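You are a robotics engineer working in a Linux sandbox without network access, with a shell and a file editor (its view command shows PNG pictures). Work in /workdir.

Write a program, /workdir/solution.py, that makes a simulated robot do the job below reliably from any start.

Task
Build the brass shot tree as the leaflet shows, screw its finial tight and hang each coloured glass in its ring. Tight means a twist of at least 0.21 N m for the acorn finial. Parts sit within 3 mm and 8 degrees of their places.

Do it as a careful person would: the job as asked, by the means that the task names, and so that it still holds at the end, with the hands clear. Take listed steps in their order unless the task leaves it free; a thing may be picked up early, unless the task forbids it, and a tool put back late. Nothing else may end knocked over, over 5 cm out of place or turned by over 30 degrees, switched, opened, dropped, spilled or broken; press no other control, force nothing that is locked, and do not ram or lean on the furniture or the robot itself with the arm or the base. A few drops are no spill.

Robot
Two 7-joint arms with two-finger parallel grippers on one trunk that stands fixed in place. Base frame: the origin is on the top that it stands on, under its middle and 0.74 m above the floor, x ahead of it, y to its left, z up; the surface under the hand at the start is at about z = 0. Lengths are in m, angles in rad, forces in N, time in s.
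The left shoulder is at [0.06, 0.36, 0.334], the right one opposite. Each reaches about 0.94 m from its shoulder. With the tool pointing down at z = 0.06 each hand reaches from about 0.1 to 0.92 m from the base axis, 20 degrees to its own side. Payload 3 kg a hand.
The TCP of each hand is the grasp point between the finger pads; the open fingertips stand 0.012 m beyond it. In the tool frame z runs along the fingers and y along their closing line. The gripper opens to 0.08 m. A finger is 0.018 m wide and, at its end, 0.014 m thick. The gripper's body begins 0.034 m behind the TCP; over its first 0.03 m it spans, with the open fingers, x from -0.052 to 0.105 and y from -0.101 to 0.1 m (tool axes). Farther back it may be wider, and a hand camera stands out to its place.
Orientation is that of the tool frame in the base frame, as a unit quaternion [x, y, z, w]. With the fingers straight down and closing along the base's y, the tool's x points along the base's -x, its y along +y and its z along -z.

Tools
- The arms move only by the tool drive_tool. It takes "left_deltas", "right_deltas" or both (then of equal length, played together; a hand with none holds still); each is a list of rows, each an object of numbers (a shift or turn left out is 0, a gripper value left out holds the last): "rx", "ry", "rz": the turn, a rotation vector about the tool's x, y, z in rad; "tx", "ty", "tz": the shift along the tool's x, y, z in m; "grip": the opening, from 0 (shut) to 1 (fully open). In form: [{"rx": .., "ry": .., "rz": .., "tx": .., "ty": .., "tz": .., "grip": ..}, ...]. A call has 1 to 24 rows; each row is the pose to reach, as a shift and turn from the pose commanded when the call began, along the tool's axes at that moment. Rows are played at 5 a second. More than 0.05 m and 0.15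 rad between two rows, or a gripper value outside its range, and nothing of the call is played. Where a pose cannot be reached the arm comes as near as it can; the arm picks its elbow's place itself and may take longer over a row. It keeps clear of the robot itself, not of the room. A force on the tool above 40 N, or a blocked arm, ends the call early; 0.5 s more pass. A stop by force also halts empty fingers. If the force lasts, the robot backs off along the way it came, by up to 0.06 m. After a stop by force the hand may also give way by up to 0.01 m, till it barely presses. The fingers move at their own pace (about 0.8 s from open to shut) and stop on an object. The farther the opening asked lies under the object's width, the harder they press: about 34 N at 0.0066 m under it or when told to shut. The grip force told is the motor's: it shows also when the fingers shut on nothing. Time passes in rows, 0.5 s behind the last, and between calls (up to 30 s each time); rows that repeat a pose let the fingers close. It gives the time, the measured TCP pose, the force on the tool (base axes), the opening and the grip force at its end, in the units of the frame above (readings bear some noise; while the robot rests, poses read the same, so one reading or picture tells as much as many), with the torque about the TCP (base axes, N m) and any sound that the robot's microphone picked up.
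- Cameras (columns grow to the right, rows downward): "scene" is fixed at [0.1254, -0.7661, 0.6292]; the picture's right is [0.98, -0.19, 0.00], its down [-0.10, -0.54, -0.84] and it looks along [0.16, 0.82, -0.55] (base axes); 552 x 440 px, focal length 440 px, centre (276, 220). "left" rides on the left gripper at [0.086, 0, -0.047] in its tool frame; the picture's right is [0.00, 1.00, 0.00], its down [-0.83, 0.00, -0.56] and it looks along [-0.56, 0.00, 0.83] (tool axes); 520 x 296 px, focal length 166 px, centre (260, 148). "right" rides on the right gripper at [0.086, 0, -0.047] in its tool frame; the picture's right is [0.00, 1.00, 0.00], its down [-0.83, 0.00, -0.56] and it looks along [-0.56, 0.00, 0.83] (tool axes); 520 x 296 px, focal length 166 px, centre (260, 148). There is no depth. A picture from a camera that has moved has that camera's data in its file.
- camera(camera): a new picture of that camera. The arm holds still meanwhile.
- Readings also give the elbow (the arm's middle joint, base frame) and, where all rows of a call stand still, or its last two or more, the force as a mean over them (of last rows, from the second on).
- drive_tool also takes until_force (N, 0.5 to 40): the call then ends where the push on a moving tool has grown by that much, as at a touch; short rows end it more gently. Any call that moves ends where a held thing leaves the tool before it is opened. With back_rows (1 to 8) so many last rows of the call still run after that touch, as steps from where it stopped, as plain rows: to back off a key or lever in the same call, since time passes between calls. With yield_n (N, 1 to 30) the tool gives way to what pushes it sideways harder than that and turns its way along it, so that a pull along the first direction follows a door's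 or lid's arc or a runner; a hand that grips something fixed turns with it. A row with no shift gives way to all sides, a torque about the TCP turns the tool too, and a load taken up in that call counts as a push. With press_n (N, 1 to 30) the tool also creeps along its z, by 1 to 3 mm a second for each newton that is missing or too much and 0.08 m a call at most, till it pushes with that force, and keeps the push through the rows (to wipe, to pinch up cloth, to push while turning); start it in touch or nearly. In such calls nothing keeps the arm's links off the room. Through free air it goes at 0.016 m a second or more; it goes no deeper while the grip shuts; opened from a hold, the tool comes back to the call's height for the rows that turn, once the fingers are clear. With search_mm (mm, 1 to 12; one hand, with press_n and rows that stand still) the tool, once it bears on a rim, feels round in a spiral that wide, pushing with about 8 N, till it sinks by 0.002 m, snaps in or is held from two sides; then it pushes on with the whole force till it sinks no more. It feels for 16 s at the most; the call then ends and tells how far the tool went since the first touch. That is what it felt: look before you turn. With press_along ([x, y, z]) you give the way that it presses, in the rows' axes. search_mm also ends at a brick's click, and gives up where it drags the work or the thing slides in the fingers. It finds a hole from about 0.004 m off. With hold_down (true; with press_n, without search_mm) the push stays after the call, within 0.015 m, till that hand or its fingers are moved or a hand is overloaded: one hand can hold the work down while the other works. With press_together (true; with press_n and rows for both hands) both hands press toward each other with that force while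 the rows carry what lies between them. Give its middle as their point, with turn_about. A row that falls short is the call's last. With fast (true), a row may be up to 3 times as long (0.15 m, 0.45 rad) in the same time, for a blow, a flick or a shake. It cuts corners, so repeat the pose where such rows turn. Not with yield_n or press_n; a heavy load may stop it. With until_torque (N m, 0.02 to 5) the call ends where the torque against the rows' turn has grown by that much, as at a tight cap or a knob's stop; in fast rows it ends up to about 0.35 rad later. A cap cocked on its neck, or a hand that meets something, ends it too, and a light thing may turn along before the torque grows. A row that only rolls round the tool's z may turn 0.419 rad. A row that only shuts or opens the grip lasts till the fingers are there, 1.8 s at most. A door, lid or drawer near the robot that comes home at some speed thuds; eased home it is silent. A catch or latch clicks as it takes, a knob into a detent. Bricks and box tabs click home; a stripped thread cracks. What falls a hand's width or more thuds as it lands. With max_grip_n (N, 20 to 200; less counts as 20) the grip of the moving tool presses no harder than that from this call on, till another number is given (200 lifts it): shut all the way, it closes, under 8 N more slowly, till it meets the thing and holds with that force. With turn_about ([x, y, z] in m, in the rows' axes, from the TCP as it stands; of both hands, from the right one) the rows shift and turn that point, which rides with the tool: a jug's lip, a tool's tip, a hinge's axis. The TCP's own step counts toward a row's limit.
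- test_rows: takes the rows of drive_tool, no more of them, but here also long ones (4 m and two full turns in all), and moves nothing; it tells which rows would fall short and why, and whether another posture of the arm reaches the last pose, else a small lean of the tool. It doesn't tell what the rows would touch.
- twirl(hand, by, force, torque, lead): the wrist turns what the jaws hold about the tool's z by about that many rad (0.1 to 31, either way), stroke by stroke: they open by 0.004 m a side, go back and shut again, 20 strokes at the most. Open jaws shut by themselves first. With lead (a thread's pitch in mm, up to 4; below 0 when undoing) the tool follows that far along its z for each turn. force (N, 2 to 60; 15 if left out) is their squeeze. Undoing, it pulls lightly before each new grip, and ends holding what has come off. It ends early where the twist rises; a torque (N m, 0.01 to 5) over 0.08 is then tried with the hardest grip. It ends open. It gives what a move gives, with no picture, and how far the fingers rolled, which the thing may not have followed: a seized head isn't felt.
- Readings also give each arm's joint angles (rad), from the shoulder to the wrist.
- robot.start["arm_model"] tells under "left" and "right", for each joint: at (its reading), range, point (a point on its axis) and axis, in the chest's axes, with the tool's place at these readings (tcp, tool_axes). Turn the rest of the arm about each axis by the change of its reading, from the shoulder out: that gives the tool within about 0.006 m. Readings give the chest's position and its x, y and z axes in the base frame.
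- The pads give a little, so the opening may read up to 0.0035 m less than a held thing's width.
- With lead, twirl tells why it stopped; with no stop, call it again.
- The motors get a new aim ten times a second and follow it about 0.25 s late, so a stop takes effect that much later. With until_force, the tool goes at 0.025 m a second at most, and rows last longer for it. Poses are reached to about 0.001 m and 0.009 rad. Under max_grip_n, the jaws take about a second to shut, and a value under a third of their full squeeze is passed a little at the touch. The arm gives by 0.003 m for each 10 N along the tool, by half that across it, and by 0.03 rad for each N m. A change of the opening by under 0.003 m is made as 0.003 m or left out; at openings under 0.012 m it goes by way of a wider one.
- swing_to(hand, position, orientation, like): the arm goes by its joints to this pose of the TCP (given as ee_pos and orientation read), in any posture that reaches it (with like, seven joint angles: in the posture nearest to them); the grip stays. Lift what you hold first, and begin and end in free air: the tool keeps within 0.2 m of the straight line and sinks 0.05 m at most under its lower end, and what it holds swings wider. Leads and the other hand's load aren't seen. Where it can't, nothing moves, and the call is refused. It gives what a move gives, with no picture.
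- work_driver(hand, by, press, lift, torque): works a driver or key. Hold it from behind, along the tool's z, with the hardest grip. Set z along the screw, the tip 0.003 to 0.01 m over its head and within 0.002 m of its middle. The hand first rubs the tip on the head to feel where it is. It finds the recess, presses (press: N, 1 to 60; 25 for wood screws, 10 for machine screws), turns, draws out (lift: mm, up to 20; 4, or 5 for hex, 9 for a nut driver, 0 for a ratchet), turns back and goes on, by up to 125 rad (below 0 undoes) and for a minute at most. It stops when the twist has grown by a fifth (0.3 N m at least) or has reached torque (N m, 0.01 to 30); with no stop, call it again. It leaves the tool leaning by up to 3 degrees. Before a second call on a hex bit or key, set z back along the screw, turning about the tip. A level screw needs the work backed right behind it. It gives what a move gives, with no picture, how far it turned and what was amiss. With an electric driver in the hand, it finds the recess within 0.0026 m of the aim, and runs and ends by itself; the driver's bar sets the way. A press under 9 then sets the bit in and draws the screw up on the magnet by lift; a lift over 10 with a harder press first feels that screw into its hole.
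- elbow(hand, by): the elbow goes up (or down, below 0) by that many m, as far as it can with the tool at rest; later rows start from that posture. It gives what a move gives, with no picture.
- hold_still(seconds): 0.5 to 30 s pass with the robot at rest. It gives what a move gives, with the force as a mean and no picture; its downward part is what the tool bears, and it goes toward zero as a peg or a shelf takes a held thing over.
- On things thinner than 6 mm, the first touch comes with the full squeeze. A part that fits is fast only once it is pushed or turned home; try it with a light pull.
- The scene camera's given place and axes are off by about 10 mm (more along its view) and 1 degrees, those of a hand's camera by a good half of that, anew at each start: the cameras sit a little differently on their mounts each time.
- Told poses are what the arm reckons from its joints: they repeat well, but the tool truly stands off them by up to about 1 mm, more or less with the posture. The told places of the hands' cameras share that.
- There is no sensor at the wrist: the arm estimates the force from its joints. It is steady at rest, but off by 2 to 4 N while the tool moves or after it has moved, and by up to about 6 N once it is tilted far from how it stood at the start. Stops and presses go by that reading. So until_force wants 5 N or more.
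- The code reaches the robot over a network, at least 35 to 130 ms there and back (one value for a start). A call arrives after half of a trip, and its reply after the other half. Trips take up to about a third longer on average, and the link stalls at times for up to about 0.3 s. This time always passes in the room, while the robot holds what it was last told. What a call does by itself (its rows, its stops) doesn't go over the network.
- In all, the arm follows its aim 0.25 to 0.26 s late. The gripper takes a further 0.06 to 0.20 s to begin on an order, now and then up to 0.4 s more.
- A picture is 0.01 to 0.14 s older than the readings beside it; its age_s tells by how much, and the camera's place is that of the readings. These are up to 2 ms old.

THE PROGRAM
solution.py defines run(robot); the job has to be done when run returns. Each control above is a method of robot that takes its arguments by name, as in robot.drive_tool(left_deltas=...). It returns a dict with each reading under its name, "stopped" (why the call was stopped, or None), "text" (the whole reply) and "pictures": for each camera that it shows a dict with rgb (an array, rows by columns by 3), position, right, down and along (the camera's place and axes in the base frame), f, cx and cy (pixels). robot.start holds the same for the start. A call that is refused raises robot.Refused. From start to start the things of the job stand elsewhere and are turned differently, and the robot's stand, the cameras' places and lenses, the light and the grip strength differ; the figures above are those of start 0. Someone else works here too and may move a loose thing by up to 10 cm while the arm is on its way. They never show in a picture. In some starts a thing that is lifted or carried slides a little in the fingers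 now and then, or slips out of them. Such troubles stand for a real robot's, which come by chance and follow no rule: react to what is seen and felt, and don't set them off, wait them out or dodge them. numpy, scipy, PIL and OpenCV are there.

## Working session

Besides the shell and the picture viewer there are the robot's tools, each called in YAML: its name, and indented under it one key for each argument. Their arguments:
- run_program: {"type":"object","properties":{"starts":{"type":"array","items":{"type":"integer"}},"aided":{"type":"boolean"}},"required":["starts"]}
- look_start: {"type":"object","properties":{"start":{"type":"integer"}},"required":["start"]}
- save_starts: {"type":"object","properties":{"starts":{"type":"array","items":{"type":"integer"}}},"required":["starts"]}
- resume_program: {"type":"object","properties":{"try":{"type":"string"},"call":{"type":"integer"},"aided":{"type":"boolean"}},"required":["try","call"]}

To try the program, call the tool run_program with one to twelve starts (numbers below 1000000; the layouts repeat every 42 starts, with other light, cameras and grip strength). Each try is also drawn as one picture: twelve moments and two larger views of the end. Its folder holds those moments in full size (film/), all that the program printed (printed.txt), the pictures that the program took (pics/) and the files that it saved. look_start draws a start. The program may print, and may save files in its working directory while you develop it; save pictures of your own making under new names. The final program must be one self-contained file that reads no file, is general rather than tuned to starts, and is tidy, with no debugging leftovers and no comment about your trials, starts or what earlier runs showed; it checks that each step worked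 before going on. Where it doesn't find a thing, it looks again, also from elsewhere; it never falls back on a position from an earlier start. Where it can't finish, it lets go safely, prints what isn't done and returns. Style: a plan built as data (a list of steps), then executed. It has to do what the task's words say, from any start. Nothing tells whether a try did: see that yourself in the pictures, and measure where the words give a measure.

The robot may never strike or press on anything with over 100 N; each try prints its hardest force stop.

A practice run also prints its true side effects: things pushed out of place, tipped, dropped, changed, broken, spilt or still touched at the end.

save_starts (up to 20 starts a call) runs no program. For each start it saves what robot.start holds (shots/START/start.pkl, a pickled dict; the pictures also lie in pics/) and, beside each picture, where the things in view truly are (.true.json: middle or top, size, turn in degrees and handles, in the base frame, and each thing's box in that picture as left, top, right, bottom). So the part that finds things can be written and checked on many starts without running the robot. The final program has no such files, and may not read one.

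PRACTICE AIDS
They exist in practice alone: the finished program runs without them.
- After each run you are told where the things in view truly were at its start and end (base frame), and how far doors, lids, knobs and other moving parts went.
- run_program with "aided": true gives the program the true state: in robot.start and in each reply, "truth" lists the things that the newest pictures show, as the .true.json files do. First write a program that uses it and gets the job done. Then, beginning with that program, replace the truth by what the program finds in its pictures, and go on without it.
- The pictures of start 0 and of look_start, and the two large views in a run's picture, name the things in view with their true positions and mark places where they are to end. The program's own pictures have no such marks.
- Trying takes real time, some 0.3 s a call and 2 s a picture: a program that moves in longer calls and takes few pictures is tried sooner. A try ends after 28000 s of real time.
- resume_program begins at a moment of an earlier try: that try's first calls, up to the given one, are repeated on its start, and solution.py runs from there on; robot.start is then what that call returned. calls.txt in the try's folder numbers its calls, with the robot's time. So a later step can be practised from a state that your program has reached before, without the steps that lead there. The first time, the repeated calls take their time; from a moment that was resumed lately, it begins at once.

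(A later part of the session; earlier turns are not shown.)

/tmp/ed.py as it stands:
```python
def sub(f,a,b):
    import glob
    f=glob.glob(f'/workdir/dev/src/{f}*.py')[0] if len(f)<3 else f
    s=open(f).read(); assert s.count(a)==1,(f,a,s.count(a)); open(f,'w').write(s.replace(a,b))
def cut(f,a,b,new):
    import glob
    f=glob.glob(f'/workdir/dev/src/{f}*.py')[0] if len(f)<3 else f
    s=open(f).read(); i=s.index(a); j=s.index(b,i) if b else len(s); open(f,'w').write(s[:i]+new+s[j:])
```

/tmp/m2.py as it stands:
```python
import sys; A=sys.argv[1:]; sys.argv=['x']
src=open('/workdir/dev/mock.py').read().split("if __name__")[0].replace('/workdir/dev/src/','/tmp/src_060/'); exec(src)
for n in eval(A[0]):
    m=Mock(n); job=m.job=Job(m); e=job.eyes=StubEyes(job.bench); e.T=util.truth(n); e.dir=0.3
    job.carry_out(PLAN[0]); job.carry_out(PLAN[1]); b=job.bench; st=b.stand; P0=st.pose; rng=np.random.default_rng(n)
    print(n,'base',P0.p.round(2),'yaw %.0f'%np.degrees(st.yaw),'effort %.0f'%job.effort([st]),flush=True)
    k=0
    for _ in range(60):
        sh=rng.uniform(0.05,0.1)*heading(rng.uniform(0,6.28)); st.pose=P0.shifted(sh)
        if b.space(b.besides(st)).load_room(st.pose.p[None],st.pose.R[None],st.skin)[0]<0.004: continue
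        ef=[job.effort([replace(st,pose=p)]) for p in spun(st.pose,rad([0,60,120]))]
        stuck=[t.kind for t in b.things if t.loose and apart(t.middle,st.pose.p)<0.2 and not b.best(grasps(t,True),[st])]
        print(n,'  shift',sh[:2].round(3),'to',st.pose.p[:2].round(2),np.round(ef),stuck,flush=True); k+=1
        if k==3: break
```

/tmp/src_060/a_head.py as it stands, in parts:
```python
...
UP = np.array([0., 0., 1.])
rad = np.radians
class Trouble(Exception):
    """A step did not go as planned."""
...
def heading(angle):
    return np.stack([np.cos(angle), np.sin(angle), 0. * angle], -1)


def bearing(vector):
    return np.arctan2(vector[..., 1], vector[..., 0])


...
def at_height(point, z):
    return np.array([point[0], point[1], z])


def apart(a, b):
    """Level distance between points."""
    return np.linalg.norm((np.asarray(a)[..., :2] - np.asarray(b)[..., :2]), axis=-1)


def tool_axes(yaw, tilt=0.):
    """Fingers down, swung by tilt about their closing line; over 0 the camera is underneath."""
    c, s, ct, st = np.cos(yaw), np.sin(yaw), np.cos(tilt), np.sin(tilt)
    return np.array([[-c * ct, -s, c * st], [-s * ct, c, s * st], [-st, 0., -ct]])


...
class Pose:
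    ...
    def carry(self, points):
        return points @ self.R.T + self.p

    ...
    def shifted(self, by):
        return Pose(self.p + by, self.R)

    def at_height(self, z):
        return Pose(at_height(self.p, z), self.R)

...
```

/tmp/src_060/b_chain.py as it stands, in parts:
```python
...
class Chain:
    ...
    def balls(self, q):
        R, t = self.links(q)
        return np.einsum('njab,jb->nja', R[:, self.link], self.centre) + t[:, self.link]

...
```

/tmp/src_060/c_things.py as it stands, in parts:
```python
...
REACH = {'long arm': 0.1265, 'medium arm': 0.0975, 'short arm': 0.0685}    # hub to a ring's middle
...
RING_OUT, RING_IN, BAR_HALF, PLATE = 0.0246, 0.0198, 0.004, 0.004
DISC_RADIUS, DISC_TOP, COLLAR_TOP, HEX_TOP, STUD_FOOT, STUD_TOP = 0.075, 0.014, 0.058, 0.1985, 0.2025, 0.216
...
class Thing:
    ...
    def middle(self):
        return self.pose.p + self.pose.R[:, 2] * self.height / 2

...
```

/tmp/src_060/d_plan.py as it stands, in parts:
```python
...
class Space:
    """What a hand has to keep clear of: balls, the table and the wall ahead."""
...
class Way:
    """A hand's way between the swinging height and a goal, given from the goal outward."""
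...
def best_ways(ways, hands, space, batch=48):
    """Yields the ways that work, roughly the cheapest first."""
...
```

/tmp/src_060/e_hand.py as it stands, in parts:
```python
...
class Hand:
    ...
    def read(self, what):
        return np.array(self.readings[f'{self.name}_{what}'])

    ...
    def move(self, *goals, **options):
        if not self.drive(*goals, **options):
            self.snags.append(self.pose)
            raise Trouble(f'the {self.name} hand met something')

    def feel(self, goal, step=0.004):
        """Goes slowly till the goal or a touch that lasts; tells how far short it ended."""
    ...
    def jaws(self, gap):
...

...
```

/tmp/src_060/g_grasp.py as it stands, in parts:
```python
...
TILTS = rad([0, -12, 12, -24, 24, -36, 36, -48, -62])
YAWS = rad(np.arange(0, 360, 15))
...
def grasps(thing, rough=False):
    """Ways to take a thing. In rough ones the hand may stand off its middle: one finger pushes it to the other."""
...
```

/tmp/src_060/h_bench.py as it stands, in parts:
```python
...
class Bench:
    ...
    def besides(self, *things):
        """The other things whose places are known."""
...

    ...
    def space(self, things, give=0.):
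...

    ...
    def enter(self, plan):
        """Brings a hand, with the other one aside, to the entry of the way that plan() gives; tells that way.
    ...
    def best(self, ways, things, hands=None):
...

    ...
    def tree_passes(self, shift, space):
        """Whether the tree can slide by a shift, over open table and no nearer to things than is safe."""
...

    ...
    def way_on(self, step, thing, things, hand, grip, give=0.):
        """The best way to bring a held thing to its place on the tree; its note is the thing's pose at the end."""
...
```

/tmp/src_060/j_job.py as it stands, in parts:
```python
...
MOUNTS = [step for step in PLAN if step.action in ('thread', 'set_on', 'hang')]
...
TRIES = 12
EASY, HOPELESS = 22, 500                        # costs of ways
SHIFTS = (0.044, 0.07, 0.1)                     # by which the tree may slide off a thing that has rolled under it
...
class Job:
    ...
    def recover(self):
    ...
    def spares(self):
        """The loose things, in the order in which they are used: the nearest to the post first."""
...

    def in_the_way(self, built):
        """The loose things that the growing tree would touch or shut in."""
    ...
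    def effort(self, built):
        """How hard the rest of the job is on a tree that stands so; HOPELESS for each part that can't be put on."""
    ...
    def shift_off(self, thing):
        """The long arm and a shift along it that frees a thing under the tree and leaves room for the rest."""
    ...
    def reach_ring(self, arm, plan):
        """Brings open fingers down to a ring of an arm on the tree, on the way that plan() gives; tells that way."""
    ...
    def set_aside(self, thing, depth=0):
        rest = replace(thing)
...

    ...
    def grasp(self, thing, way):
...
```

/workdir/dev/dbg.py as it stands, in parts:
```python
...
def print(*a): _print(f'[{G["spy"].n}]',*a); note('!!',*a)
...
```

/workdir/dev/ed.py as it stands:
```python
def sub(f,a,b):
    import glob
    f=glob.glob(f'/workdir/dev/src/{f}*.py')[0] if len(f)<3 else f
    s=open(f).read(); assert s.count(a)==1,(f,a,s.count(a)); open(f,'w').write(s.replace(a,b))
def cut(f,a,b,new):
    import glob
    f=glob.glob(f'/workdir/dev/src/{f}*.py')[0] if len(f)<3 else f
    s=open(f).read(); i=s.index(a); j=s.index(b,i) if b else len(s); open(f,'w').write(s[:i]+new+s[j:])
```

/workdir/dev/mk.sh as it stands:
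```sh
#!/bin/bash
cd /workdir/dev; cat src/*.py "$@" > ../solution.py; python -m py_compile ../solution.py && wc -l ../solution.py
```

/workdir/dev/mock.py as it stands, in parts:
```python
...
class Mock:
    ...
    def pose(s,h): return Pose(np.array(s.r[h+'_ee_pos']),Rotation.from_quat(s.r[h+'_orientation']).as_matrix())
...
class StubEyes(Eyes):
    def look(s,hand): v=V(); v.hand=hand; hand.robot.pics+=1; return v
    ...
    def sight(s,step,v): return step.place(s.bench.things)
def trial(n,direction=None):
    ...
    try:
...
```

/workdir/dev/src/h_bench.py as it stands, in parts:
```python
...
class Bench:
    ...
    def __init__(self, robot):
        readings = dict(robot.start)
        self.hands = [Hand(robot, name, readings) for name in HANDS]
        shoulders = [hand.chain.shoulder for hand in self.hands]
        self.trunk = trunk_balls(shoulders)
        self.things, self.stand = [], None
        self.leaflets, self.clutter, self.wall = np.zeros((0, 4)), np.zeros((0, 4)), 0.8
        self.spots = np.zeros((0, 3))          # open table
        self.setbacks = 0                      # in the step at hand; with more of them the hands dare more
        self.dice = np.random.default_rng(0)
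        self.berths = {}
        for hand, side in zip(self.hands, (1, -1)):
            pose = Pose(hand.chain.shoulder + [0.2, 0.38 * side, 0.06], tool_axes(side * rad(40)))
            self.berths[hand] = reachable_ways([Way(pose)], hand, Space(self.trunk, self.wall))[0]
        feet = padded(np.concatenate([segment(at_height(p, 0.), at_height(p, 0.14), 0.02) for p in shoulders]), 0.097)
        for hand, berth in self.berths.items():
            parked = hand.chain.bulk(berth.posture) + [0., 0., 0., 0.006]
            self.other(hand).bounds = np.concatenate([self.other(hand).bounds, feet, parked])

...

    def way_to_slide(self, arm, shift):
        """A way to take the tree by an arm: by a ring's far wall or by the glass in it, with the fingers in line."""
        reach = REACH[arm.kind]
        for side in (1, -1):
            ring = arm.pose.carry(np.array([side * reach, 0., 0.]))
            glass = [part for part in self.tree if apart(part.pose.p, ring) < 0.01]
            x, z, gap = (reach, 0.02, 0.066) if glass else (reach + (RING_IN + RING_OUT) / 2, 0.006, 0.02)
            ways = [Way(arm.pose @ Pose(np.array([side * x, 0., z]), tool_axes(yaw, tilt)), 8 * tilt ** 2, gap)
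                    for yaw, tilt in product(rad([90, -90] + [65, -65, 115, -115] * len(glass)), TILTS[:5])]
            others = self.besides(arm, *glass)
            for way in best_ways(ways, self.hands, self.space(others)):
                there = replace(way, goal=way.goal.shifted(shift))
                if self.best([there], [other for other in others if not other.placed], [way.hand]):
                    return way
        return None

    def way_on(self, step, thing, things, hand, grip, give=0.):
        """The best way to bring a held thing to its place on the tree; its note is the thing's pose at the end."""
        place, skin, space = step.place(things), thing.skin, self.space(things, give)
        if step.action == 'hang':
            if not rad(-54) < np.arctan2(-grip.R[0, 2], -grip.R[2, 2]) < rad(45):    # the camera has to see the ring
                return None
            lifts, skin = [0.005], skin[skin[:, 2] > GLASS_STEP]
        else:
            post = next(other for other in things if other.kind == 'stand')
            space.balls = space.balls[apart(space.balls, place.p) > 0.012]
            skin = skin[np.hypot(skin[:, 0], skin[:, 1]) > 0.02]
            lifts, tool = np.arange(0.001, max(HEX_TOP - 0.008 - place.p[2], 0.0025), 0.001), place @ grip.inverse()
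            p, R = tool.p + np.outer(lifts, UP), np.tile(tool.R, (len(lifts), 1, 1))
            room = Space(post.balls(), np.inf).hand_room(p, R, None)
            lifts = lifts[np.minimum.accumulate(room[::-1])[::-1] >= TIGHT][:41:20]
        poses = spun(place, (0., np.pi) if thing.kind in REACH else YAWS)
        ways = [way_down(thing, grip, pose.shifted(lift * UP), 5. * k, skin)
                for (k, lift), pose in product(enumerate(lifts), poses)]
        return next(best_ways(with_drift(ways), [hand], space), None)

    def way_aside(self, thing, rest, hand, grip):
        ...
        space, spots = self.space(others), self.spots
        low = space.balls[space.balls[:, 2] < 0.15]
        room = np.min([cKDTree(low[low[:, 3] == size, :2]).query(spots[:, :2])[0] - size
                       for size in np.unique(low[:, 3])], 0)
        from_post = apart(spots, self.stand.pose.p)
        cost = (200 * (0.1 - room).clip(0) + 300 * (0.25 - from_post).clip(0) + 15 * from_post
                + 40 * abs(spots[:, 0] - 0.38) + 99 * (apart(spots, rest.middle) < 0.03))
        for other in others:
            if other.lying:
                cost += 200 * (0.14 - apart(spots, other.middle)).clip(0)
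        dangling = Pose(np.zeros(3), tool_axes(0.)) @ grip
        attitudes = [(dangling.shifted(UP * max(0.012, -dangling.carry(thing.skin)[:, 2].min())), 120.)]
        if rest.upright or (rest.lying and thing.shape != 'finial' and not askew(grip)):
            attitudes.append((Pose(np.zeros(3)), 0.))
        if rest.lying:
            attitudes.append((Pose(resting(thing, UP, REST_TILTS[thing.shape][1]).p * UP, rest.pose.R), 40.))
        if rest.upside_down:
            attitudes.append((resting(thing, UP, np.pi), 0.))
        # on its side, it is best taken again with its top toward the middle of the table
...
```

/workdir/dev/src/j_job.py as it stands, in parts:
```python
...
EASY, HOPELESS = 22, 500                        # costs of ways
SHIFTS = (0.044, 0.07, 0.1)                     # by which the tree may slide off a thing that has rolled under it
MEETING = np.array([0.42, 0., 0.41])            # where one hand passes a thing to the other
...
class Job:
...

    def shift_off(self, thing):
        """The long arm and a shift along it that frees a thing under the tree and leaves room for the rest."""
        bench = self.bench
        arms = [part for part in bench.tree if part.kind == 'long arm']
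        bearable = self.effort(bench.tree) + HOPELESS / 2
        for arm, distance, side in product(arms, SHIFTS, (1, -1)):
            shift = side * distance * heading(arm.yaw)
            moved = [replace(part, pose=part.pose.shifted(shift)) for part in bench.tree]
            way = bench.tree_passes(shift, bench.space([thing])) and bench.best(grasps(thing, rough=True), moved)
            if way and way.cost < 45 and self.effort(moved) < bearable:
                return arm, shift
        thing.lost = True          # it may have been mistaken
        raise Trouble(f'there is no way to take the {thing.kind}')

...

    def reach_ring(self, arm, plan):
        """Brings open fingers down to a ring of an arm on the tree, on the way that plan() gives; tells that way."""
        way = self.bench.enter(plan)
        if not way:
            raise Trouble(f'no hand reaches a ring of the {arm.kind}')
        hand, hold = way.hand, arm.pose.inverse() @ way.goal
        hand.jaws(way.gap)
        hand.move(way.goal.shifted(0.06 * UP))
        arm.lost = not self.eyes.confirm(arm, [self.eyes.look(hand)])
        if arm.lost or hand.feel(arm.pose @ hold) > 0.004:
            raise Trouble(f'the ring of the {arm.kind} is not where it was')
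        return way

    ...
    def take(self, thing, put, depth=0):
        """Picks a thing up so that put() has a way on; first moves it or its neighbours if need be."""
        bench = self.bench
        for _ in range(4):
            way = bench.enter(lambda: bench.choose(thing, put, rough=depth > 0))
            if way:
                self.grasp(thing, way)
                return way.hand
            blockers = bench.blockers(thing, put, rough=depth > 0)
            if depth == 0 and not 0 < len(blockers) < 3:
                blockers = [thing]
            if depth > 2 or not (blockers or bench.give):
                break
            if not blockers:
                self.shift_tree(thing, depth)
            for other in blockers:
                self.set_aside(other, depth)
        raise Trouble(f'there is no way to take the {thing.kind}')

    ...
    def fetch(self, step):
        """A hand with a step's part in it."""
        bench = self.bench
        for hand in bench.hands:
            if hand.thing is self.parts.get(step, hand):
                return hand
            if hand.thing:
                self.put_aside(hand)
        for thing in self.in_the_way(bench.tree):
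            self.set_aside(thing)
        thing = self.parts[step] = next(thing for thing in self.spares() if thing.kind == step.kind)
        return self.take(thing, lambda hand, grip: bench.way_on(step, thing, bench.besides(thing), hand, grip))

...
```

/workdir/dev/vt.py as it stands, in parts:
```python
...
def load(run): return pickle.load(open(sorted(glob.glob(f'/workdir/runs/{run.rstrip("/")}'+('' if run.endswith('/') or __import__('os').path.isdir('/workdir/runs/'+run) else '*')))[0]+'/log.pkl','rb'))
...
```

```bash
cd /workdir/dev; pkill -f m2.py; cat > e70.py <<'EOF'
from ed import *
cut('j','    def shift_off(self, thing):','    def reach_ring(self','''    def shift_off(self, thing, arm):
        """A shift of the tree that frees a thing and leaves room for the rest; along the long arm, if that is on."""
        bench, away = self.bench, bearing(self.bench.stand.pose.p - thing.middle)
        sides = arm.yaw + rad([0, 180]) if arm else away + rad([0, 30, -30, 60, -60, 90, -90])
        shifts = [distance * heading(side) for distance, side in product(SHIFTS, sides)]
        bearable, crowd = self.effort(bench.tree) + HOPELESS / 2, bench.space(self.spares())
        for shift in sorted(shifts, key=lambda shift: not bench.tree_passes(shift, crowd)):
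            moved = [replace(part, pose=part.pose.shifted(shift)) for part in bench.tree]
            way = bench.tree_passes(shift, bench.space([thing])) and bench.best(grasps(thing, rough=True), moved)
            if way and way.cost < 45 and self.effort(moved) < bearable:
                return shift
        thing.lost = True          # it may have been mistaken
        raise Trouble(f'there is no way to take the {thing.kind}')

    def shift_tree(self, thing, depth):
        """Shifts the tree off a thing that it hems in, unless something has to make room first.

        It is slid by its long arm; the bare stand is lifted by its post."""
        bench, tree = self.bench, self.bench.tree
        arm = next((part for part in tree if part.kind == 'long arm'), None)
        shift, lift = self.shift_off(thing, arm), (0. if arm else 0.012) * UP
        for other in self.spares():
            if not bench.tree_passes(shift, Space(other.balls(), np.inf)):
                return self.set_aside(other, depth)
        way = self.reach_ring(arm, lambda: bench.way_to_slide(arm, shift)) if arm else self.reach_post(shift)
        hand, bench.stand.lost = way.hand, True
        try:
            hand.jaws(0.)
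            hand.move(*map(hand.pose.shifted, (lift, lift + shift, shift)), step=0.005)
        finally:
            hand.jaws(way.gap)
        for part in tree:
            part.pose = part.pose.shifted(shift)
        return self.recover()

    def reach_post(self, shift):
        """Brings open fingers round the top of the bare post; tells their way."""
        way = self.bench.enter(lambda: self.bench.way_to_lift(shift))
        if not way:
            raise Trouble('no hand reaches the post')
        hand = way.hand
        hand.jaws(way.gap)
        hand.move(way.goal.shifted(0.055 * UP))
        post = self.eyes.sight(MOUNTS[0], self.eyes.look(hand))
        if hand.feel(Pose(at_height(post.p, way.goal.p[2]), way.goal.R)) > 0.004:
            self.bench.stand.lost = True
            raise Trouble('the post is not where it was')
        return way

''')
cut('h','    def way_to_slide(self','    def way_on(self','''    def way_to_shift(self, ways, shift, others):
        """The best of some ways to the tree from whose goal the hand can also carry out a shift."""
        for way in best_ways(ways, self.hands, self.space(others)):
            there = replace(way, goal=way.goal.shifted(shift))
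            if self.best([there], [other for other in others if not other.placed], [way.hand]):
                return way
        return None

    def way_to_lift(self, shift):
        """A way to take the bare stand by two faces of its post."""
        top = at_height(self.stand.pose.p, STUD_TOP - 0.027)
        ways = [Way(Pose(top, tool_axes(self.stand.yaw + yaw)), gap=0.04) for yaw in YAWS[::4]]
        return self.way_to_shift(ways, shift, self.besides(self.stand))

    def way_to_slide(self, arm, shift):
        """A way to take the tree by an arm: by a ring's far wall or by the glass in it, with the fingers in line."""
        reach = REACH[arm.kind]
        for side in (1, -1):
            ring = arm.pose.carry(np.array([side * reach, 0., 0.]))
            glass = [part for part in self.tree if apart(part.pose.p, ring) < 0.01]
            x, z, gap = (reach, 0.02, 0.066) if glass else (reach + (RING_IN + RING_OUT) / 2, 0.006, 0.02)
            ways = [Way(arm.pose @ Pose(np.array([side * x, 0., z]), tool_axes(yaw, tilt)), 8 * tilt ** 2, gap)
                    for yaw, tilt in product(rad([90, -90] + [65, -65, 115, -115] * len(glass)), TILTS[:5])]
            way = self.way_to_shift(ways, shift, self.besides(arm, *glass))
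            if way:
                return way
        return None

''')
sub('j',"# by which the tree may slide off a thing that has rolled under it","# by which the tree may be shifted off a thing that it hems in")
EOF
python e70.py; ./mk.sh dbg.py; sed -n '/^class Pose/,/^def /p' src/a_head.py; grep -n "def tool_axes" -A8 src/a_head.py
cat > /tmp/m3.py <<'EOF'
import sys; A=sys.argv[1:]; sys.argv=['x']
src=open('/workdir/dev/mock.py').read().split("if __name__")[0]; exec(src)
n=int(A[0]); TRIES=8
old=util.truth
def tr(n):
    T=old(n)
    for t in T:
        if t['name']=='tree stand': t['centre']=[float(A[1]),float(A[2]),0.108]
    return T
util.truth=tr
o=Job.shift_off
def so(s,*a):
    r=o(s,*a); print('shift',r.round(3)); return r
Job.shift_off=so
trial(n)
EOF
(OMP_NUM_THREADS=1 python /tmp/m3.py 39 0.23 0.198 & OMP_NUM_THREADS=1 python /tmp/m3.py 4 0.329 0.13; wait)
```

```text
2354 ../solution.py
class Pose:
    p: np.ndarray
    R: np.ndarray = field(default_factory=lambda: np.eye(3))

    def __matmul__(self, other):
        return Pose(self.p + self.R @ other.p, self.R @ other.R)

    def inverse(self):
        return Pose(-self.R.T @ self.p, self.R.T)

    def carry(self, points):
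        return points @ self.R.T + self.p

    def local(self, points):
        return (points - self.p) @ self.R

    def shifted(self, by):
        return Pose(self.p + by, self.R)

    def at_height(self, z):
        return Pose(at_height(self.p, z), self.R)

    def toward(self, other, step, angle):
        """Poses on the straight way to another one, that one included."""
        swing = rotvec(self.R.T @ other.R)
        n = int(max(np.linalg.norm(other.p - self.p) / step, np.linalg.norm(swing) / angle)) + 1
        return [Pose(self.p + (other.p - self.p) * k / n, self.R @ turn(swing * k / n))
                for k in range(1, n + 1)]
70:def tool_axes(yaw, tilt=0.):
71-    """Fingers down, swung by tilt about their closing line; over 0 the camera is underneath."""
72-    c, s, ct, st = np.cos(yaw), np.sin(yaw), np.cos(tilt), np.sin(tilt)
73-    return np.array([[-c * ct, -s, c * st], [-s * ct, c, s * st], [-st, 0., -ct]])
74-
75-
76-@dataclass
77-class Pose:
78-    p: np.ndarray
thread the long arm: there is no way to take the long arm
thread the long arm: there is no way to take the long arm
4 ok calls 279 pics 86 cpu 109 (lay 19) L:lon+11 L:sle L:med-24 R:sle-12 R:sho+12 L:fin-12 L:gre-12 L:gre-24 R:ora L:ora R:blu L:blu
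thread the long arm: there is no way to take the blue glass
thread the long arm: there is no way to take the blue glass
shift [ 0.041 -0.017 -0.   ]
thread the sleeve: there is no way to take the sleeve
thread the sleeve: there is no way to take the sleeve
thread the sleeve: there is no way to take the sleeve
thread the sleeve: there is no way to take the sleeve
thread the sleeve: there is no way to take the sleeve
thread the sleeve: there is no way to take the sleeve
thread the sleeve: there is no way to take the sleeve
thread the sleeve: there is no way to take the sleeve
39 FAIL could not thread the sleeve calls 613 pics 162 cpu 334 (lay 18) L:ora-36 R:sta R:blu+24 R:lon+12 L:ora-11 L:blu-24 L:blu L:blu L:blu L:blu L:blu L:blu L:blu L:blu R:blu-12 R:blu-12 R:blu-12 R:blu-12 R:blu+12 R:blu+12 R:blu+12 R:blu+12 L:blu L:blu L:blu L:blu L:blu L:blu L:blu L:blu R:blu-24 R:blu-24 R:blu-24 R:blu-24 R:blu-24 L:blu R:blu-24 L:blu
```

```bash
cd /workdir/dev; grep -c "" /workdir/solution.py; grep -n "def reach_post\|def way_to_lift" src/*.py; ps aux | grep -c "m[23].py"
```

```text
2354
src/h_bench.py:129:    def way_to_lift(self, shift):
src/j_job.py:181:    def reach_post(self, shift):
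0
```

```bash
cd /workdir/dev; cat > /tmp/m3.py <<'EOF'
import sys; A=sys.argv[1:]; sys.argv=['x']
src=open('/workdir/dev/mock.py').read().split("if __name__")[0]; exec(src)
n=int(A[0]); TRIES=int(A[3])
old=util.truth
def tr(n):
    T=old(n)
    for t in T:
        if t['name']=='tree stand': t['centre']=[float(A[1]),float(A[2]),0.108]
    return T
util.truth=tr
o=Job.shift_off
def so(s,*a):
    r=o(s,*a); print('shift',r.round(3),'yaw %.0f'%np.degrees(s.bench.stand.yaw),flush=True); return r
Job.shift_off=so
o2=Job.set_aside
def sa(s,t,d=0):
    p=t.middle[:2].round(3); o2(s,t,d); print('aside',t.kind,d,p,t.middle[:2].round(3),flush=True)
Job.set_aside=sa
o3=Job.in_the_way
def iw(s,b):
    r=o3(s,b)
    if sys._getframe(1).f_code.co_name!='effort': print('in the way',[(t.kind,t.middle[:2].round(2).tolist()) for t in r],flush=True)
    return r
Job.in_the_way=iw
trial(n)
EOF
OMP_NUM_THREADS=1 timeout 200 python /tmp/m3.py 39 0.23 0.198 3
```

```text
in the way [('orange glass', [0.08, 0.15]), ('blue glass', [0.14, 0.24])]
aside orange glass 0 [0.079 0.148] [ 0.41  -0.096]
thread the long arm: there is no way to take the blue glass
in the way [('blue glass', [0.14, 0.24])]
thread the long arm: there is no way to take the blue glass
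in the way [('blue glass', [0.14, 0.24])]
shift [ 0.041 -0.017 -0.   ] yaw 34
aside blue glass 0 [0.137 0.236] [ 0.19  -0.056]
in the way []
aside orange glass 1 [0.253 0.056] [0.47  0.644]
aside blue glass 1 [ 0.19  -0.056] [0.23  0.584]
aside blue glass 1 [ 0.284 -0.082] [ 0.25  -0.076]
aside blue glass 1 [ 0.25  -0.076] [ 0.29  -0.076]
aside blue glass 1 [ 0.29  -0.076] [ 0.25  -0.076]
aside blue glass 1 [ 0.25  -0.076] [ 0.29  -0.076]
thread the sleeve: there is no way to take the sleeve
in the way []
aside blue glass 1 [ 0.29  -0.076] [ 0.25  -0.076]
aside blue glass 1 [ 0.25  -0.076] [ 0.29  -0.076]
```

```bash
cd /workdir/dev; cat > e71.py <<'EOF'
from ed import *
sub('j','''        for thing in self.in_the_way(bench.tree):
            self.set_aside(thing)
        thing = self.parts''','''        moved = []
        while crowd := [thing for thing in self.in_the_way(bench.tree) if thing not in moved]:
            for thing in crowd:
                self.set_aside(thing)
            moved += crowd
        thing = self.parts''')
sub('j','''            if not blockers:
                self.shift_tree(thing, depth)
''','''            if not blockers:
                self.shift_tree(thing, depth)
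            bench.hemmed_in.add(thing)
''')
sub('j','''                self.grasp(thing, way)
                return way.hand
''','''                self.grasp(thing, way)
                bench.hemmed_in.discard(thing)
                return way.hand
''')
sub('h','''        self.setbacks = 0  ''','''        self.hemmed_in = set()                 # things round which room is being made
        self.setbacks = 0  ''')
sub('h','''            if other.lying:
                cost += 200 * (0.14 - apart(spots, other.middle)).clip(0)
''','''            cost += 200 * ((0.27 if other in self.hemmed_in else 0.14 * other.lying) - apart(spots, other.middle)).clip(0)
''')
sub('h','''            cost += 200 * ((0.27 if other in self.hemmed_in else 0.14 * other.lying) - apart(spots, other.middle)).clip(0)
''','''            berth = 0.27 if other in self.hemmed_in else 0.14 * other.lying
            cost += 200 * (berth - apart(spots, other.middle)).clip(0)
''')
EOF
python e71.py; ./mk.sh; (OMP_NUM_THREADS=1 timeout 280 python /tmp/m3.py 39 0.23 0.198 4 > /tmp/o1 2>&1 & OMP_NUM_THREADS=1 timeout 280 python /tmp/m3.py 6 0.285 0.24 4 > /tmp/o2 2>&1; wait); cat /tmp/o1 /tmp/o2 | grep -v "way \[\]"
```

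```text
2268 ../solution.py
in the way [('orange glass', [0.08, 0.15]), ('blue glass', [0.14, 0.24])]
aside orange glass 0 [0.079 0.148] [ 0.41  -0.096]
thread the long arm: there is no way to take the blue glass
in the way [('blue glass', [0.14, 0.24])]
thread the long arm: there is no way to take the blue glass
in the way [('blue glass', [0.14, 0.24])]
shift [ 0.041 -0.017 -0.   ] yaw 34
aside blue glass 0 [0.137 0.236] [ 0.19  -0.056]
in the way [('sleeve', [0.17, 0.08])]
aside sleeve 0 [0.168 0.082] [0.47  0.644]
aside blue glass 0 [ 0.284 -0.082] [0.39  0.404]
39 ok calls 340 pics 101 cpu 218 (lay 36) L:ora-36 R:sta R:blu+24 L:sle-24 R:lon+12 L:sle-48 L:med-24 L:sle-24 L:sho-12 L:fin-11 L:gre+24 R:gre L:blu-12 L:ora-48 R:ora R:blu+12 L:blu-11
in the way [('sleeve', [0.21, 0.29]), ('blue glass', [0.25, 0.12])]
thread the long arm: there is no way to take the sleeve
in the way [('sleeve', [0.21, 0.29]), ('blue glass', [0.25, 0.12])]
thread the long arm: there is no way to take the sleeve
in the way [('sleeve', [0.21, 0.29]), ('blue glass', [0.25, 0.12])]
shift [ 0.037 -0.025 -0.   ] yaw 30
aside sleeve 0 [0.212 0.289] [ 0.33  -0.095]
aside blue glass 0 [0.251 0.12 ] [0.39  0.585]
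aside green glass 0 [0.494 0.218] [0.37  0.465]
6 ok calls 315 pics 97 cpu 169 (lay 32) R:sta R:sle+12 L:blu-24 L:lon-24 R:sle L:med-12 R:sle L:sho-36 L:gre-12 L:fin+6 L:gre-12 L:gre-48 L:ora+36 L:ora-23 R:blu L:blu
```

run_program:
  starts: [123,189,200,211]

```text
start 123: the program ran to its end; ended at 1415 s after 901 calls; force stops 1, the hardest at 92 N; side effects: none; picture: runs/062_start123/film.png
truly, at the start (base frame, m): tree stand middle [0.303, 0.22, 0.108], turned -86.0 degrees; long tree arm middle [0.4, 0.348, 0.009], turned 3.0 degrees; spacer sleeve middle [0.16, 0.497, 0.023], turned -168.0 degrees; green shooter glass middle [0.48, 0.021, 0.029], turned -158.0 degrees; green shooter glass middle [0.39, 0.094, 0.029], turned 174.0 degrees; medium tree arm middle [0.362, 0.437, 0.009], turned -7.0 degrees; spacer sleeve middle [0.168, 0.082, 0.023], turned 172.0 degrees; orange shooter glass middle [0.079, 0.148, 0.029], turned -180.0 degrees; orange shooter glass middle [0.253, 0.056, 0.029], turned -39.0 degrees; short tree arm middle [0.373, 0.588, 0.009], turned 118.0 degrees; blue shooter glass middle [0.137, 0.236, 0.029], turned 151.0 degrees; blue shooter glass middle [0.284, -0.082, 0.029], turned 137.0 degrees; acorn finial middle [0.484, 0.236, 0.012], turned 171.0 degrees; shot tree leaflet middle [0.671, 0.109, 0.133], turned -90.0 degrees; red dasher bottle middle [0.465, -0.175, 0.05], turned -90.0 degrees; mist pump middle [0.36, -0.185, 0.057], turned -90.0 degrees
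truly, at the end (base frame, m): tree stand middle [0.335, 0.241, 0.108], turned -84.0 degrees; long tree arm middle [0.335, 0.241, 0.067], turned 35.0 degrees; spacer sleeve middle [0.335, 0.241, 0.163], turned -5.0 degrees; green shooter glass middle [0.232, 0.168, 0.056], turned 149.0 degrees; green shooter glass middle [0.438, 0.314, 0.056], turned -60.0 degrees; medium tree arm middle [0.335, 0.241, 0.131], turned -85.0 degrees; spacer sleeve middle [0.335, 0.241, 0.099], turned -152.0 degrees; orange shooter glass middle [0.344, 0.145, 0.12], turned -175.0 degrees; orange shooter glass middle [0.326, 0.339, 0.12], turned 146.0 degrees; short tree arm middle [0.335, 0.241, 0.195], turned 153.0 degrees; blue shooter glass middle [0.274, 0.273, 0.184], turned 167.0 degrees; blue shooter glass middle [0.396, 0.21, 0.184], turned 20.0 degrees; acorn finial middle [0.335, 0.241, 0.225], turned 16.0 degrees; absinthe glass middle [0.42, 0.795, 0.053], turned -90.0 degrees; slotted spoon middle [0.212, 0.827, 0.016], turned -90.0 degrees; pewter saucer middle [0.31, 0.795, 0.007], turned -90.0 degrees
thread the sleeve: the sleeve does not go on
thread the sleeve: the sleeve is not seen in its place
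thread the sleeve: the left arm was stopped in its swing: stopped (left hand): the force on the tool passed its limit at 92 N (the readings are from after the stop); the commanded pose is now the measured one
thread the sleeve: the stand is not where it was
thread the sleeve: the stand is not where it was
thread the sleeve: the sleeve sat badly in the fingers
set_on the finial: the finial does not go on
The tree is built, its finial is tight and the six glasses hang in their rings.

start 189: the program ran to its end; ended at 1062 s after 526 calls; force stops 0; side effects: none; picture: runs/062_start189/film.png
truly, at the start (base frame, m): tree stand middle [0.383, 0.042, 0.108], turned -68.0 degrees; long tree arm middle [0.367, 0.184, 0.009], turned 1.0 degrees; spacer sleeve middle [0.435, 0.382, 0.023], turned 61.0 degrees; green shooter glass middle [0.37, -0.184, 0.029], turned 139.0 degrees; green shooter glass middle [0.18, -0.181, 0.029], turned -16.0 degrees; medium tree arm middle [0.365, 0.297, 0.009], turned 1.0 degrees; spacer sleeve middle [0.332, -0.271, 0.023], turned -93.0 degrees; orange shooter glass middle [0.502, -0.192, 0.029], turned 50.0 degrees; orange shooter glass middle [0.187, 0.012, 0.029], turned -50.0 degrees; short tree arm middle [0.284, 0.404, 0.009], turned -155.0 degrees; blue shooter glass middle [0.437, -0.3, 0.029], turned 6.0 degrees; blue shooter glass middle [0.208, -0.065, 0.029], turned 9.0 degrees; acorn finial middle [0.331, -0.105, 0.012], turned 123.0 degrees; mist pump middle [0.36, -0.385, 0.057], turned -90.0 degrees; red dasher bottle middle [0.465, -0.375, 0.05], turned -90.0 degrees; shot tree leaflet middle [0.658, -0.042, 0.133], turned -89.0 degrees
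truly, at the end (base frame, m): tree stand middle [0.382, 0.042, 0.108], turned -68.0 degrees; long tree arm middle [0.382, 0.042, 0.067], turned -5.0 degrees; spacer sleeve middle [0.383, 0.042, 0.163], turned 29.0 degrees; green shooter glass middle [0.509, 0.03, 0.056], turned -149.0 degrees; green shooter glass middle [0.257, 0.053, 0.056], turned 175.0 degrees; medium tree arm middle [0.383, 0.041, 0.131], turned -123.0 degrees; spacer sleeve middle [0.382, 0.041, 0.099], turned -62.0 degrees; orange shooter glass middle [0.33, -0.04, 0.12], turned 45.0 degrees; orange shooter glass middle [0.436, 0.122, 0.12], turned -120.0 degrees; short tree arm middle [0.383, 0.042, 0.195], turned 117.0 degrees; blue shooter glass middle [0.414, -0.019, 0.184], turned -104.0 degrees; blue shooter glass middle [0.351, 0.103, 0.184], turned -70.0 degrees; acorn finial middle [0.382, 0.042, 0.225], turned -1.0 degrees; copper stirring spoon middle [0.237, -0.727, 0.021], turned -90.0 degrees; spoon holder middle [0.237, -0.72, 0.013], turned -90.0 degrees; bar board middle [0.38, -0.73, 0.022], turned -90.0 degrees
thread the medium arm: the medium arm is not where it was
The tree is built, its finial is tight and the six glasses hang in their rings.

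start 200: the program ran to its end; ended at 1023 s after 476 calls; force stops 0; side effects: none; picture: runs/062_start200/film.png
truly, at the start (base frame, m): tree stand middle [0.324, 0.018, 0.108], turned -86.0 degrees; long tree arm middle [0.375, 0.18, 0.009], turned 0.0 degrees; spacer sleeve middle [0.133, 0.16, 0.023], turned -15.0 degrees; green shooter glass middle [0.36, -0.115, 0.029], turned 101.0 degrees; green shooter glass middle [0.164, -0.273, 0.029], turned -141.0 degrees; medium tree arm middle [0.347, 0.276, 0.009], turned -174.0 degrees; spacer sleeve middle [0.236, -0.166, 0.023], turned 80.0 degrees; orange shooter glass middle [0.485, -0.035, 0.029], turned 91.0 degrees; orange shooter glass middle [0.291, -0.234, 0.029], turned -112.0 degrees; short tree arm middle [0.308, 0.416, 0.009], turned -130.0 degrees; blue shooter glass middle [0.179, 0.092, 0.029], turned 159.0 degrees; blue shooter glass middle [0.328, -0.315, 0.029], turned 76.0 degrees; acorn finial middle [0.523, 0.121, 0.012], turned 133.0 degrees; shot tree leaflet middle [0.647, -0.198, 0.133], turned -85.0 degrees; absinthe glass middle [0.42, 0.595, 0.053], turned -90.0 degrees; red dasher bottle middle [0.465, -0.375, 0.05], turned -90.0 degrees
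truly, at the end (base frame, m): tree stand middle [0.324, 0.018, 0.108], turned -86.0 degrees; long tree arm middle [0.324, 0.018, 0.067], turned 32.0 degrees; spacer sleeve middle [0.323, 0.018, 0.163], turned -50.0 degrees; green shooter glass middle [0.431, 0.086, 0.056], turned 161.0 degrees; green shooter glass middle [0.217, -0.048, 0.056], turned 26.0 degrees; medium tree arm middle [0.324, 0.018, 0.131], turned 91.0 degrees; spacer sleeve middle [0.324, 0.019, 0.099], turned 92.0 degrees; orange shooter glass middle [0.322, 0.116, 0.12], turned -178.0 degrees; orange shooter glass middle [0.325, -0.08, 0.12], turned 39.0 degrees; short tree arm middle [0.324, 0.018, 0.195], turned 152.0 degrees; blue shooter glass middle [0.264, 0.051, 0.184], turned -63.0 degrees; blue shooter glass middle [0.385, -0.014, 0.184], turned 4.0 degrees; acorn finial middle [0.324, 0.018, 0.225], turned -52.0 degrees; copper stirring spoon middle [0.237, -0.727, 0.021], turned -90.0 degrees; spoon holder middle [0.237, -0.72, 0.013], turned -90.0 degrees; bar board middle [0.38, -0.73, 0.022], turned -90.0 degrees
The tree is built, its finial is tight and the six glasses hang in their rings.

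start 211: the program ran to its end; ended at 1226 s after 592 calls; force stops 0; side effects: none; picture: runs/062_start211/film.png
truly, at the start (base frame, m): tree stand middle [0.392, 0.042, 0.108], turned 165.0 degrees; long tree arm middle [0.385, 0.183, 0.009], turned -2.0 degrees; spacer sleeve middle [0.174, -0.167, 0.023], turned -178.0 degrees; green shooter glass middle [0.443, -0.109, 0.029], turned -150.0 degrees; green shooter glass middle [0.168, -0.293, 0.029], turned -115.0 degrees; medium tree arm middle [0.303, 0.257, 0.009], turned 0.0 degrees; spacer sleeve middle [0.242, -0.172, 0.023], turned 5.0 degrees; orange shooter glass middle [0.525, -0.099, 0.029], turned 68.0 degrees; short tree arm middle [0.369, 0.388, 0.009], turned 130.0 degrees; blue shooter glass middle [0.359, -0.154, 0.029], turned 1.0 degrees; blue shooter glass middle [0.453, -0.302, 0.029], turned -154.0 degrees; acorn finial middle [0.219, -0.061, 0.012], turned 137.0 degrees; shot tree leaflet middle [0.674, -0.11, 0.133], turned -90.0 degrees; small rye bottle middle [0.49, -0.465, 0.07], turned -90.0 degrees; red dasher bottle middle [0.465, -0.375, 0.05], turned -90.0 degrees; mist pump middle [0.36, -0.385, 0.057], turned -90.0 degrees
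truly, at the end (base frame, m): tree stand middle [0.392, 0.042, 0.108], turned 165.0 degrees; long tree arm middle [0.392, 0.042, 0.067], turned 48.0 degrees; spacer sleeve middle [0.391, 0.042, 0.163], turned -104.0 degrees; green shooter glass middle [0.477, 0.136, 0.056], turned -57.0 degrees; medium tree arm middle [0.392, 0.042, 0.131], turned -72.0 degrees; spacer sleeve middle [0.391, 0.042, 0.099], turned 74.0 degrees; orange shooter glass middle [0.421, -0.05, 0.12], turned -92.0 degrees; orange shooter glass middle [0.363, 0.136, 0.12], turned -127.0 degrees; short tree arm middle [0.392, 0.042, 0.195], turned 169.0 degrees; blue shooter glass middle [0.324, 0.055, 0.184], turned -161.0 degrees; blue shooter glass middle [0.46, 0.029, 0.184], turned 135.0 degrees; acorn finial middle [0.392, 0.042, 0.225], turned 46.0 degrees; copper stirring spoon middle [0.237, -0.727, 0.021], turned -90.0 degrees; spoon holder middle [0.237, -0.72, 0.013], turned -90.0 degrees; slotted spoon middle [0.212, 0.627, 0.016], turned -90.0 degrees; pewter saucer middle [0.31, 0.695, 0.007], turned -90.0 degrees
hang the green glass: there is no way to take the green glass
hang the green glass: there is no way to take the green glass
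hang the green glass: there is no way to take the green glass
hang the green glass: there is no way to take the green glass
hang the green glass: there is no way to take the green glass
The tree is built, its finial is tight and the six glasses hang in their rings.
```

```bash
cd /workdir/runs/062_start123; head -5 calls.txt | cut -c1-300; grep -n -i "stop" calls.txt | cut -c1-220 | head -40; ls pics | wc -l
```

```text
1 1.1 s drive_tool
2 3.5 s swing_to
3 6.2 s swing_to
4 6.2 s camera
5 8.0 s swing_to
364
```

View /workdir/runs/062_start211/film.png

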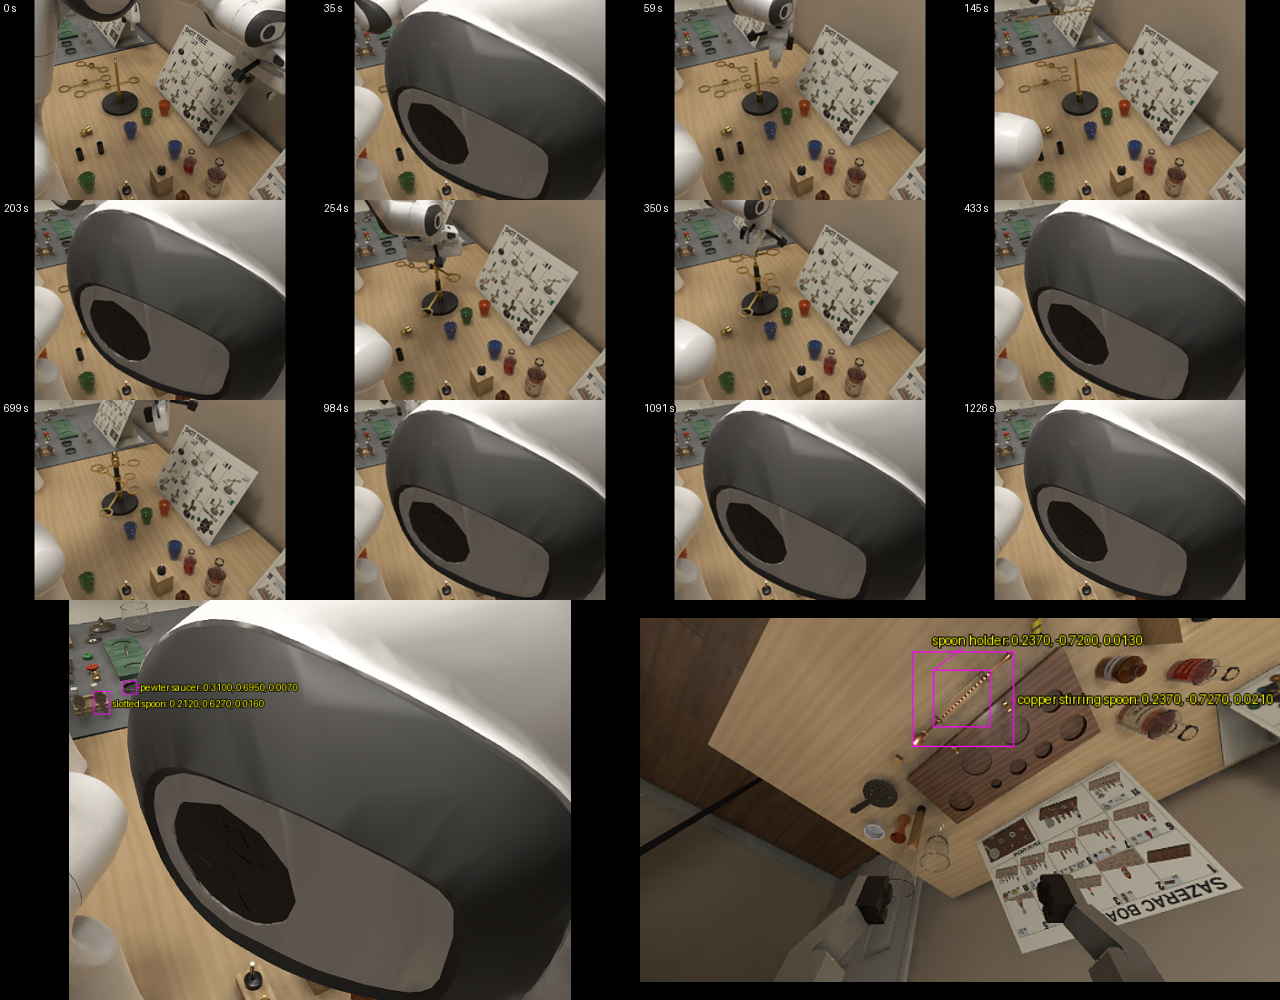

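```bash
cd /workdir/runs/062_start211; ls pics | grep png | tail -5; python - <<'EOF'
import cv2,glob,numpy as np
f=sorted(glob.glob('/workdir/runs/062_start211/pics/*.png'),key=lambda s:int(s.split('/')[-1].split('_')[0]))[-4:]
im=[cv2.imread(x) for x in f]
cv2.imwrite('/workdir/v/a.png',np.vstack([np.hstack(im[:2]),np.hstack(im[2:])]))
EOF
cd ../062_start123; ls pics | grep png | tr '\n' ' ' | cut -c1-1500; cat pics/$(ls pics | grep json | sed -n 60p) | cut -c1-600
```

```text
628_left.png
636_right.png
638_right.png
640_right.png
642_right.png
000_left.png 000_right.png 000_scene.png 005_right.png 007_right.png 009_right.png 012_right.png 017_left.png 019_left.png 022_left.png 025_left.png 030_left.png 036_left.png 042_left.png 050_right.png 056_right.png 068_right.png 071_right.png 081_right.png 087_right.png 098_left.png 100_left.png 110_left.png 112_left.png 122_left.png 131_right.png 134_right.png 143_right.png 146_right.png 155_right.png 164_left.png 166_left.png 176_left.png 178_left.png 189_left.png 198_right.png 205_right.png 214_left.png 216_left.png 226_left.png 229_left.png 231_left.png 239_left.png 248_left.png 250_left.png 258_left.png 267_left.png 269_left.png 276_left.png 278_left.png 280_left.png 282_left.png 291_left.png 293_left.png 305_left.png 307_left.png 316_left.png 324_left.png 326_left.png 334_left.png 343_left.png 345_left.png 352_left.png 354_left.png 356_left.png 358_left.png 367_left.png 369_left.png 379_left.png 383_left.png 385_left.png 388_left.png 394_left.png 405_left.png 408_left.png 410_left.png 412_left.png 420_right.png 423_right.png 433_right.png 435_right.png 440_left.png 442_left.png 444_left.png 447_left.png 453_right.png 455_right.png 460_left.png 462_left.png 465_left.png 467_left.png 477_right.png 482_right.png 495_left.png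 497_left.png 507_left.png 509_left.png 516_left.png 523_left.png 526_left.png 535_left.png 537_left.png 544_left.png 551_left.png 553_left.png 563_left.png 568_left.png 572_left.png 574_left.png 576_left.png 582_left.png 584_left.png 594_left.png 596_
{"position": [0.298, 0.2229, 0.3694], "right": [0.4414, 0.8971, 0.017], "down": [0.8094, -0.39, -0.439], "along": [-0.3873, 0.2075, -0.8983], "f": 165.8, "cx": 260.0, "cy": 148.0, "age_s": 0.094}
```

View /workdir/v/a.png

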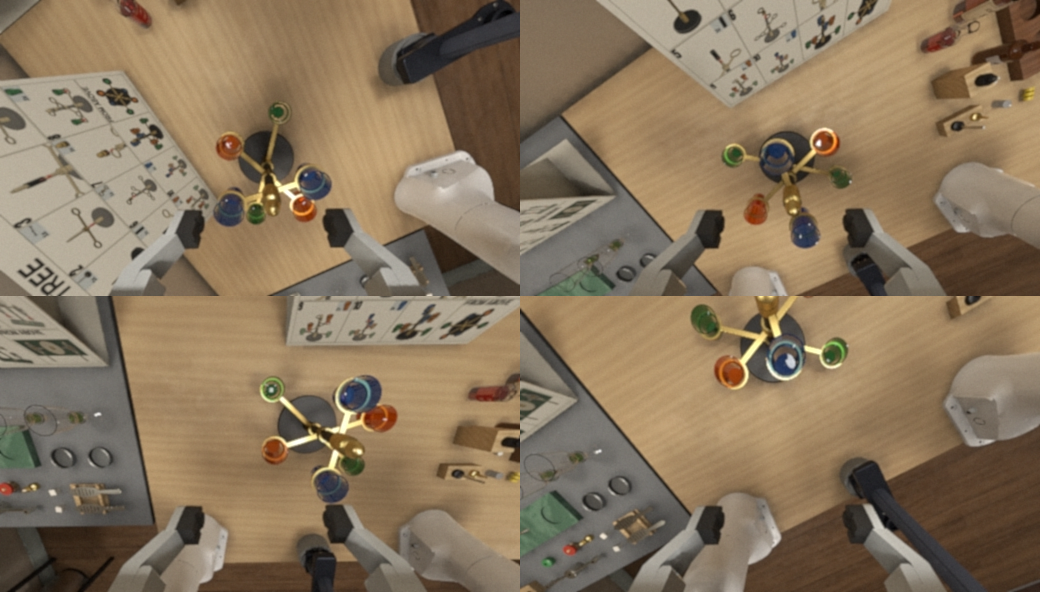

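```bash
cd /workdir/runs/062_start123; cat > /tmp/pg.py <<'EOF'
import cv2,glob,numpy as np,sys,json
run,a,b=sys.argv[1],int(sys.argv[2]),int(sys.argv[3]); n=int(sys.argv[4]) if len(sys.argv)>4 else 4
f=sorted(glob.glob(f'/workdir/runs/{run}/pics/*.png'),key=lambda s:int(s.split('/')[-1].split('_')[0]))
f=[x for x in f if a<=int(x.split('/')[-1].split('_')[0])<=b]
im=[]
for x in f:
    i=cv2.imread(x)[:, 60:460]; j=json.load(open(x[:-3]+'json'))
    cv2.putText(i,x.split('/')[-1][:-4]+' %.2f %.2f %.2f'%tuple(j['position']),(3,14),0,0.45,(0,255,255),1); im.append(i)
while len(im)%n: im.append(0*im[0])
cv2.imwrite('/workdir/v/a.png',np.vstack([np.hstack(im[k:k+n]) for k in range(0,len(im),n)]))
EOF
python /tmp/pg.py 062_start123 290 400 4; sed -n 255,380p calls.txt | awk '{printf "%s:%s:%s ",$1,$2,substr($4,1,2)}'
```

```text
255:361.8:dr 256:362.5:dr 257:362.6:ca 258:363.6:dr 259:363.7:ca 260:364.7:dr 261:365.5:dr 262:366.6:dr 263:368.2:dr 264:369.7:dr 265:371.3:dr 266:372.7:dr 267:374.1:dr 268:375.2:dr 269:376.5:sw 270:376.5:te 271:376.6:ca 272:378.1:dr 273:378.2:ca 274:379.3:dr 275:380.0:dr 276:381.2:dr 277:382.4:dr 278:383.4:dr 279:384.4:dr 280:385.2:dr 281:385.2:ca 282:387.1:dr 283:387.9:dr 284:389.0:dr 285:390.2:dr 286:391.2:dr 287:392.2:dr 288:393.0:dr 289:393.0:ca 290:394.0:dr 291:394.1:ca 292:395.0:dr 293:395.8:dr 294:396.9:dr 295:398.4:dr 296:399.4:dr 297:400.4:dr 298:401.2:dr 299:401.2:ca 300:402.2:dr 301:403.0:dr 302:404.2:dr 303:405.4:dr 304:406.5:dr 305:407.4:dr 306:408.2:dr 307:408.2:ca 308:409.5:dr 309:409.6:ca 310:410.6:dr 311:411.8:dr 312:412.8:dr 313:413.9:dr 314:414.8:dr 315:415.6:dr 316:415.7:ca 317:416.7:dr 318:416.8:ca 319:418.2:dr 320:418.2:ca 321:419.7:dr 322:419.8:ca 323:420.9:dr 324:421.7:dr 325:422.8:dr 326:424.0:dr 327:425.1:dr 328:426.0:dr 329:426.8:dr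 330:426.8:ca 331:428.0:dr 332:428.0:ca 333:429.2:dr 334:429.9:dr 335:430.9:dr 336:433.0:dr 337:434.2:dr 338:435.6:dr 339:437.2:dr 340:438.2:dr 341:439.4:dr 342:439.4:ca 343:440.8:dr 344:443.1:sw 345:444.3:dr 346:444.3:ca 347:446.2:sw 348:446.3:ca 349:448.5:sw 350:448.6:ca 351:470.2:sw 352:470.3:te 353:471.6:dr 354:473.6:dr 355:473.6:ca 356:477.7:dr 357:478.9:dr 358:481.7:dr 359:483.1:dr 360:486.1:dr 361:488.6:sw 362:490.4:dr 363:493.6:sw 364:496.1:sw 365:497.4:dr 366:497.5:ca 367:499.2:sw 368:499.2:ca 369:500.9:sw 370:500.9:ca 371:503.2:sw 372:503.2:ca 373:512.5:sw 374:515.1:sw 375:517.7:sw 376:519.8:sw 377:519.8:te 378:521.8:dr 379:524.1:dr 380:524.2:ca 
```

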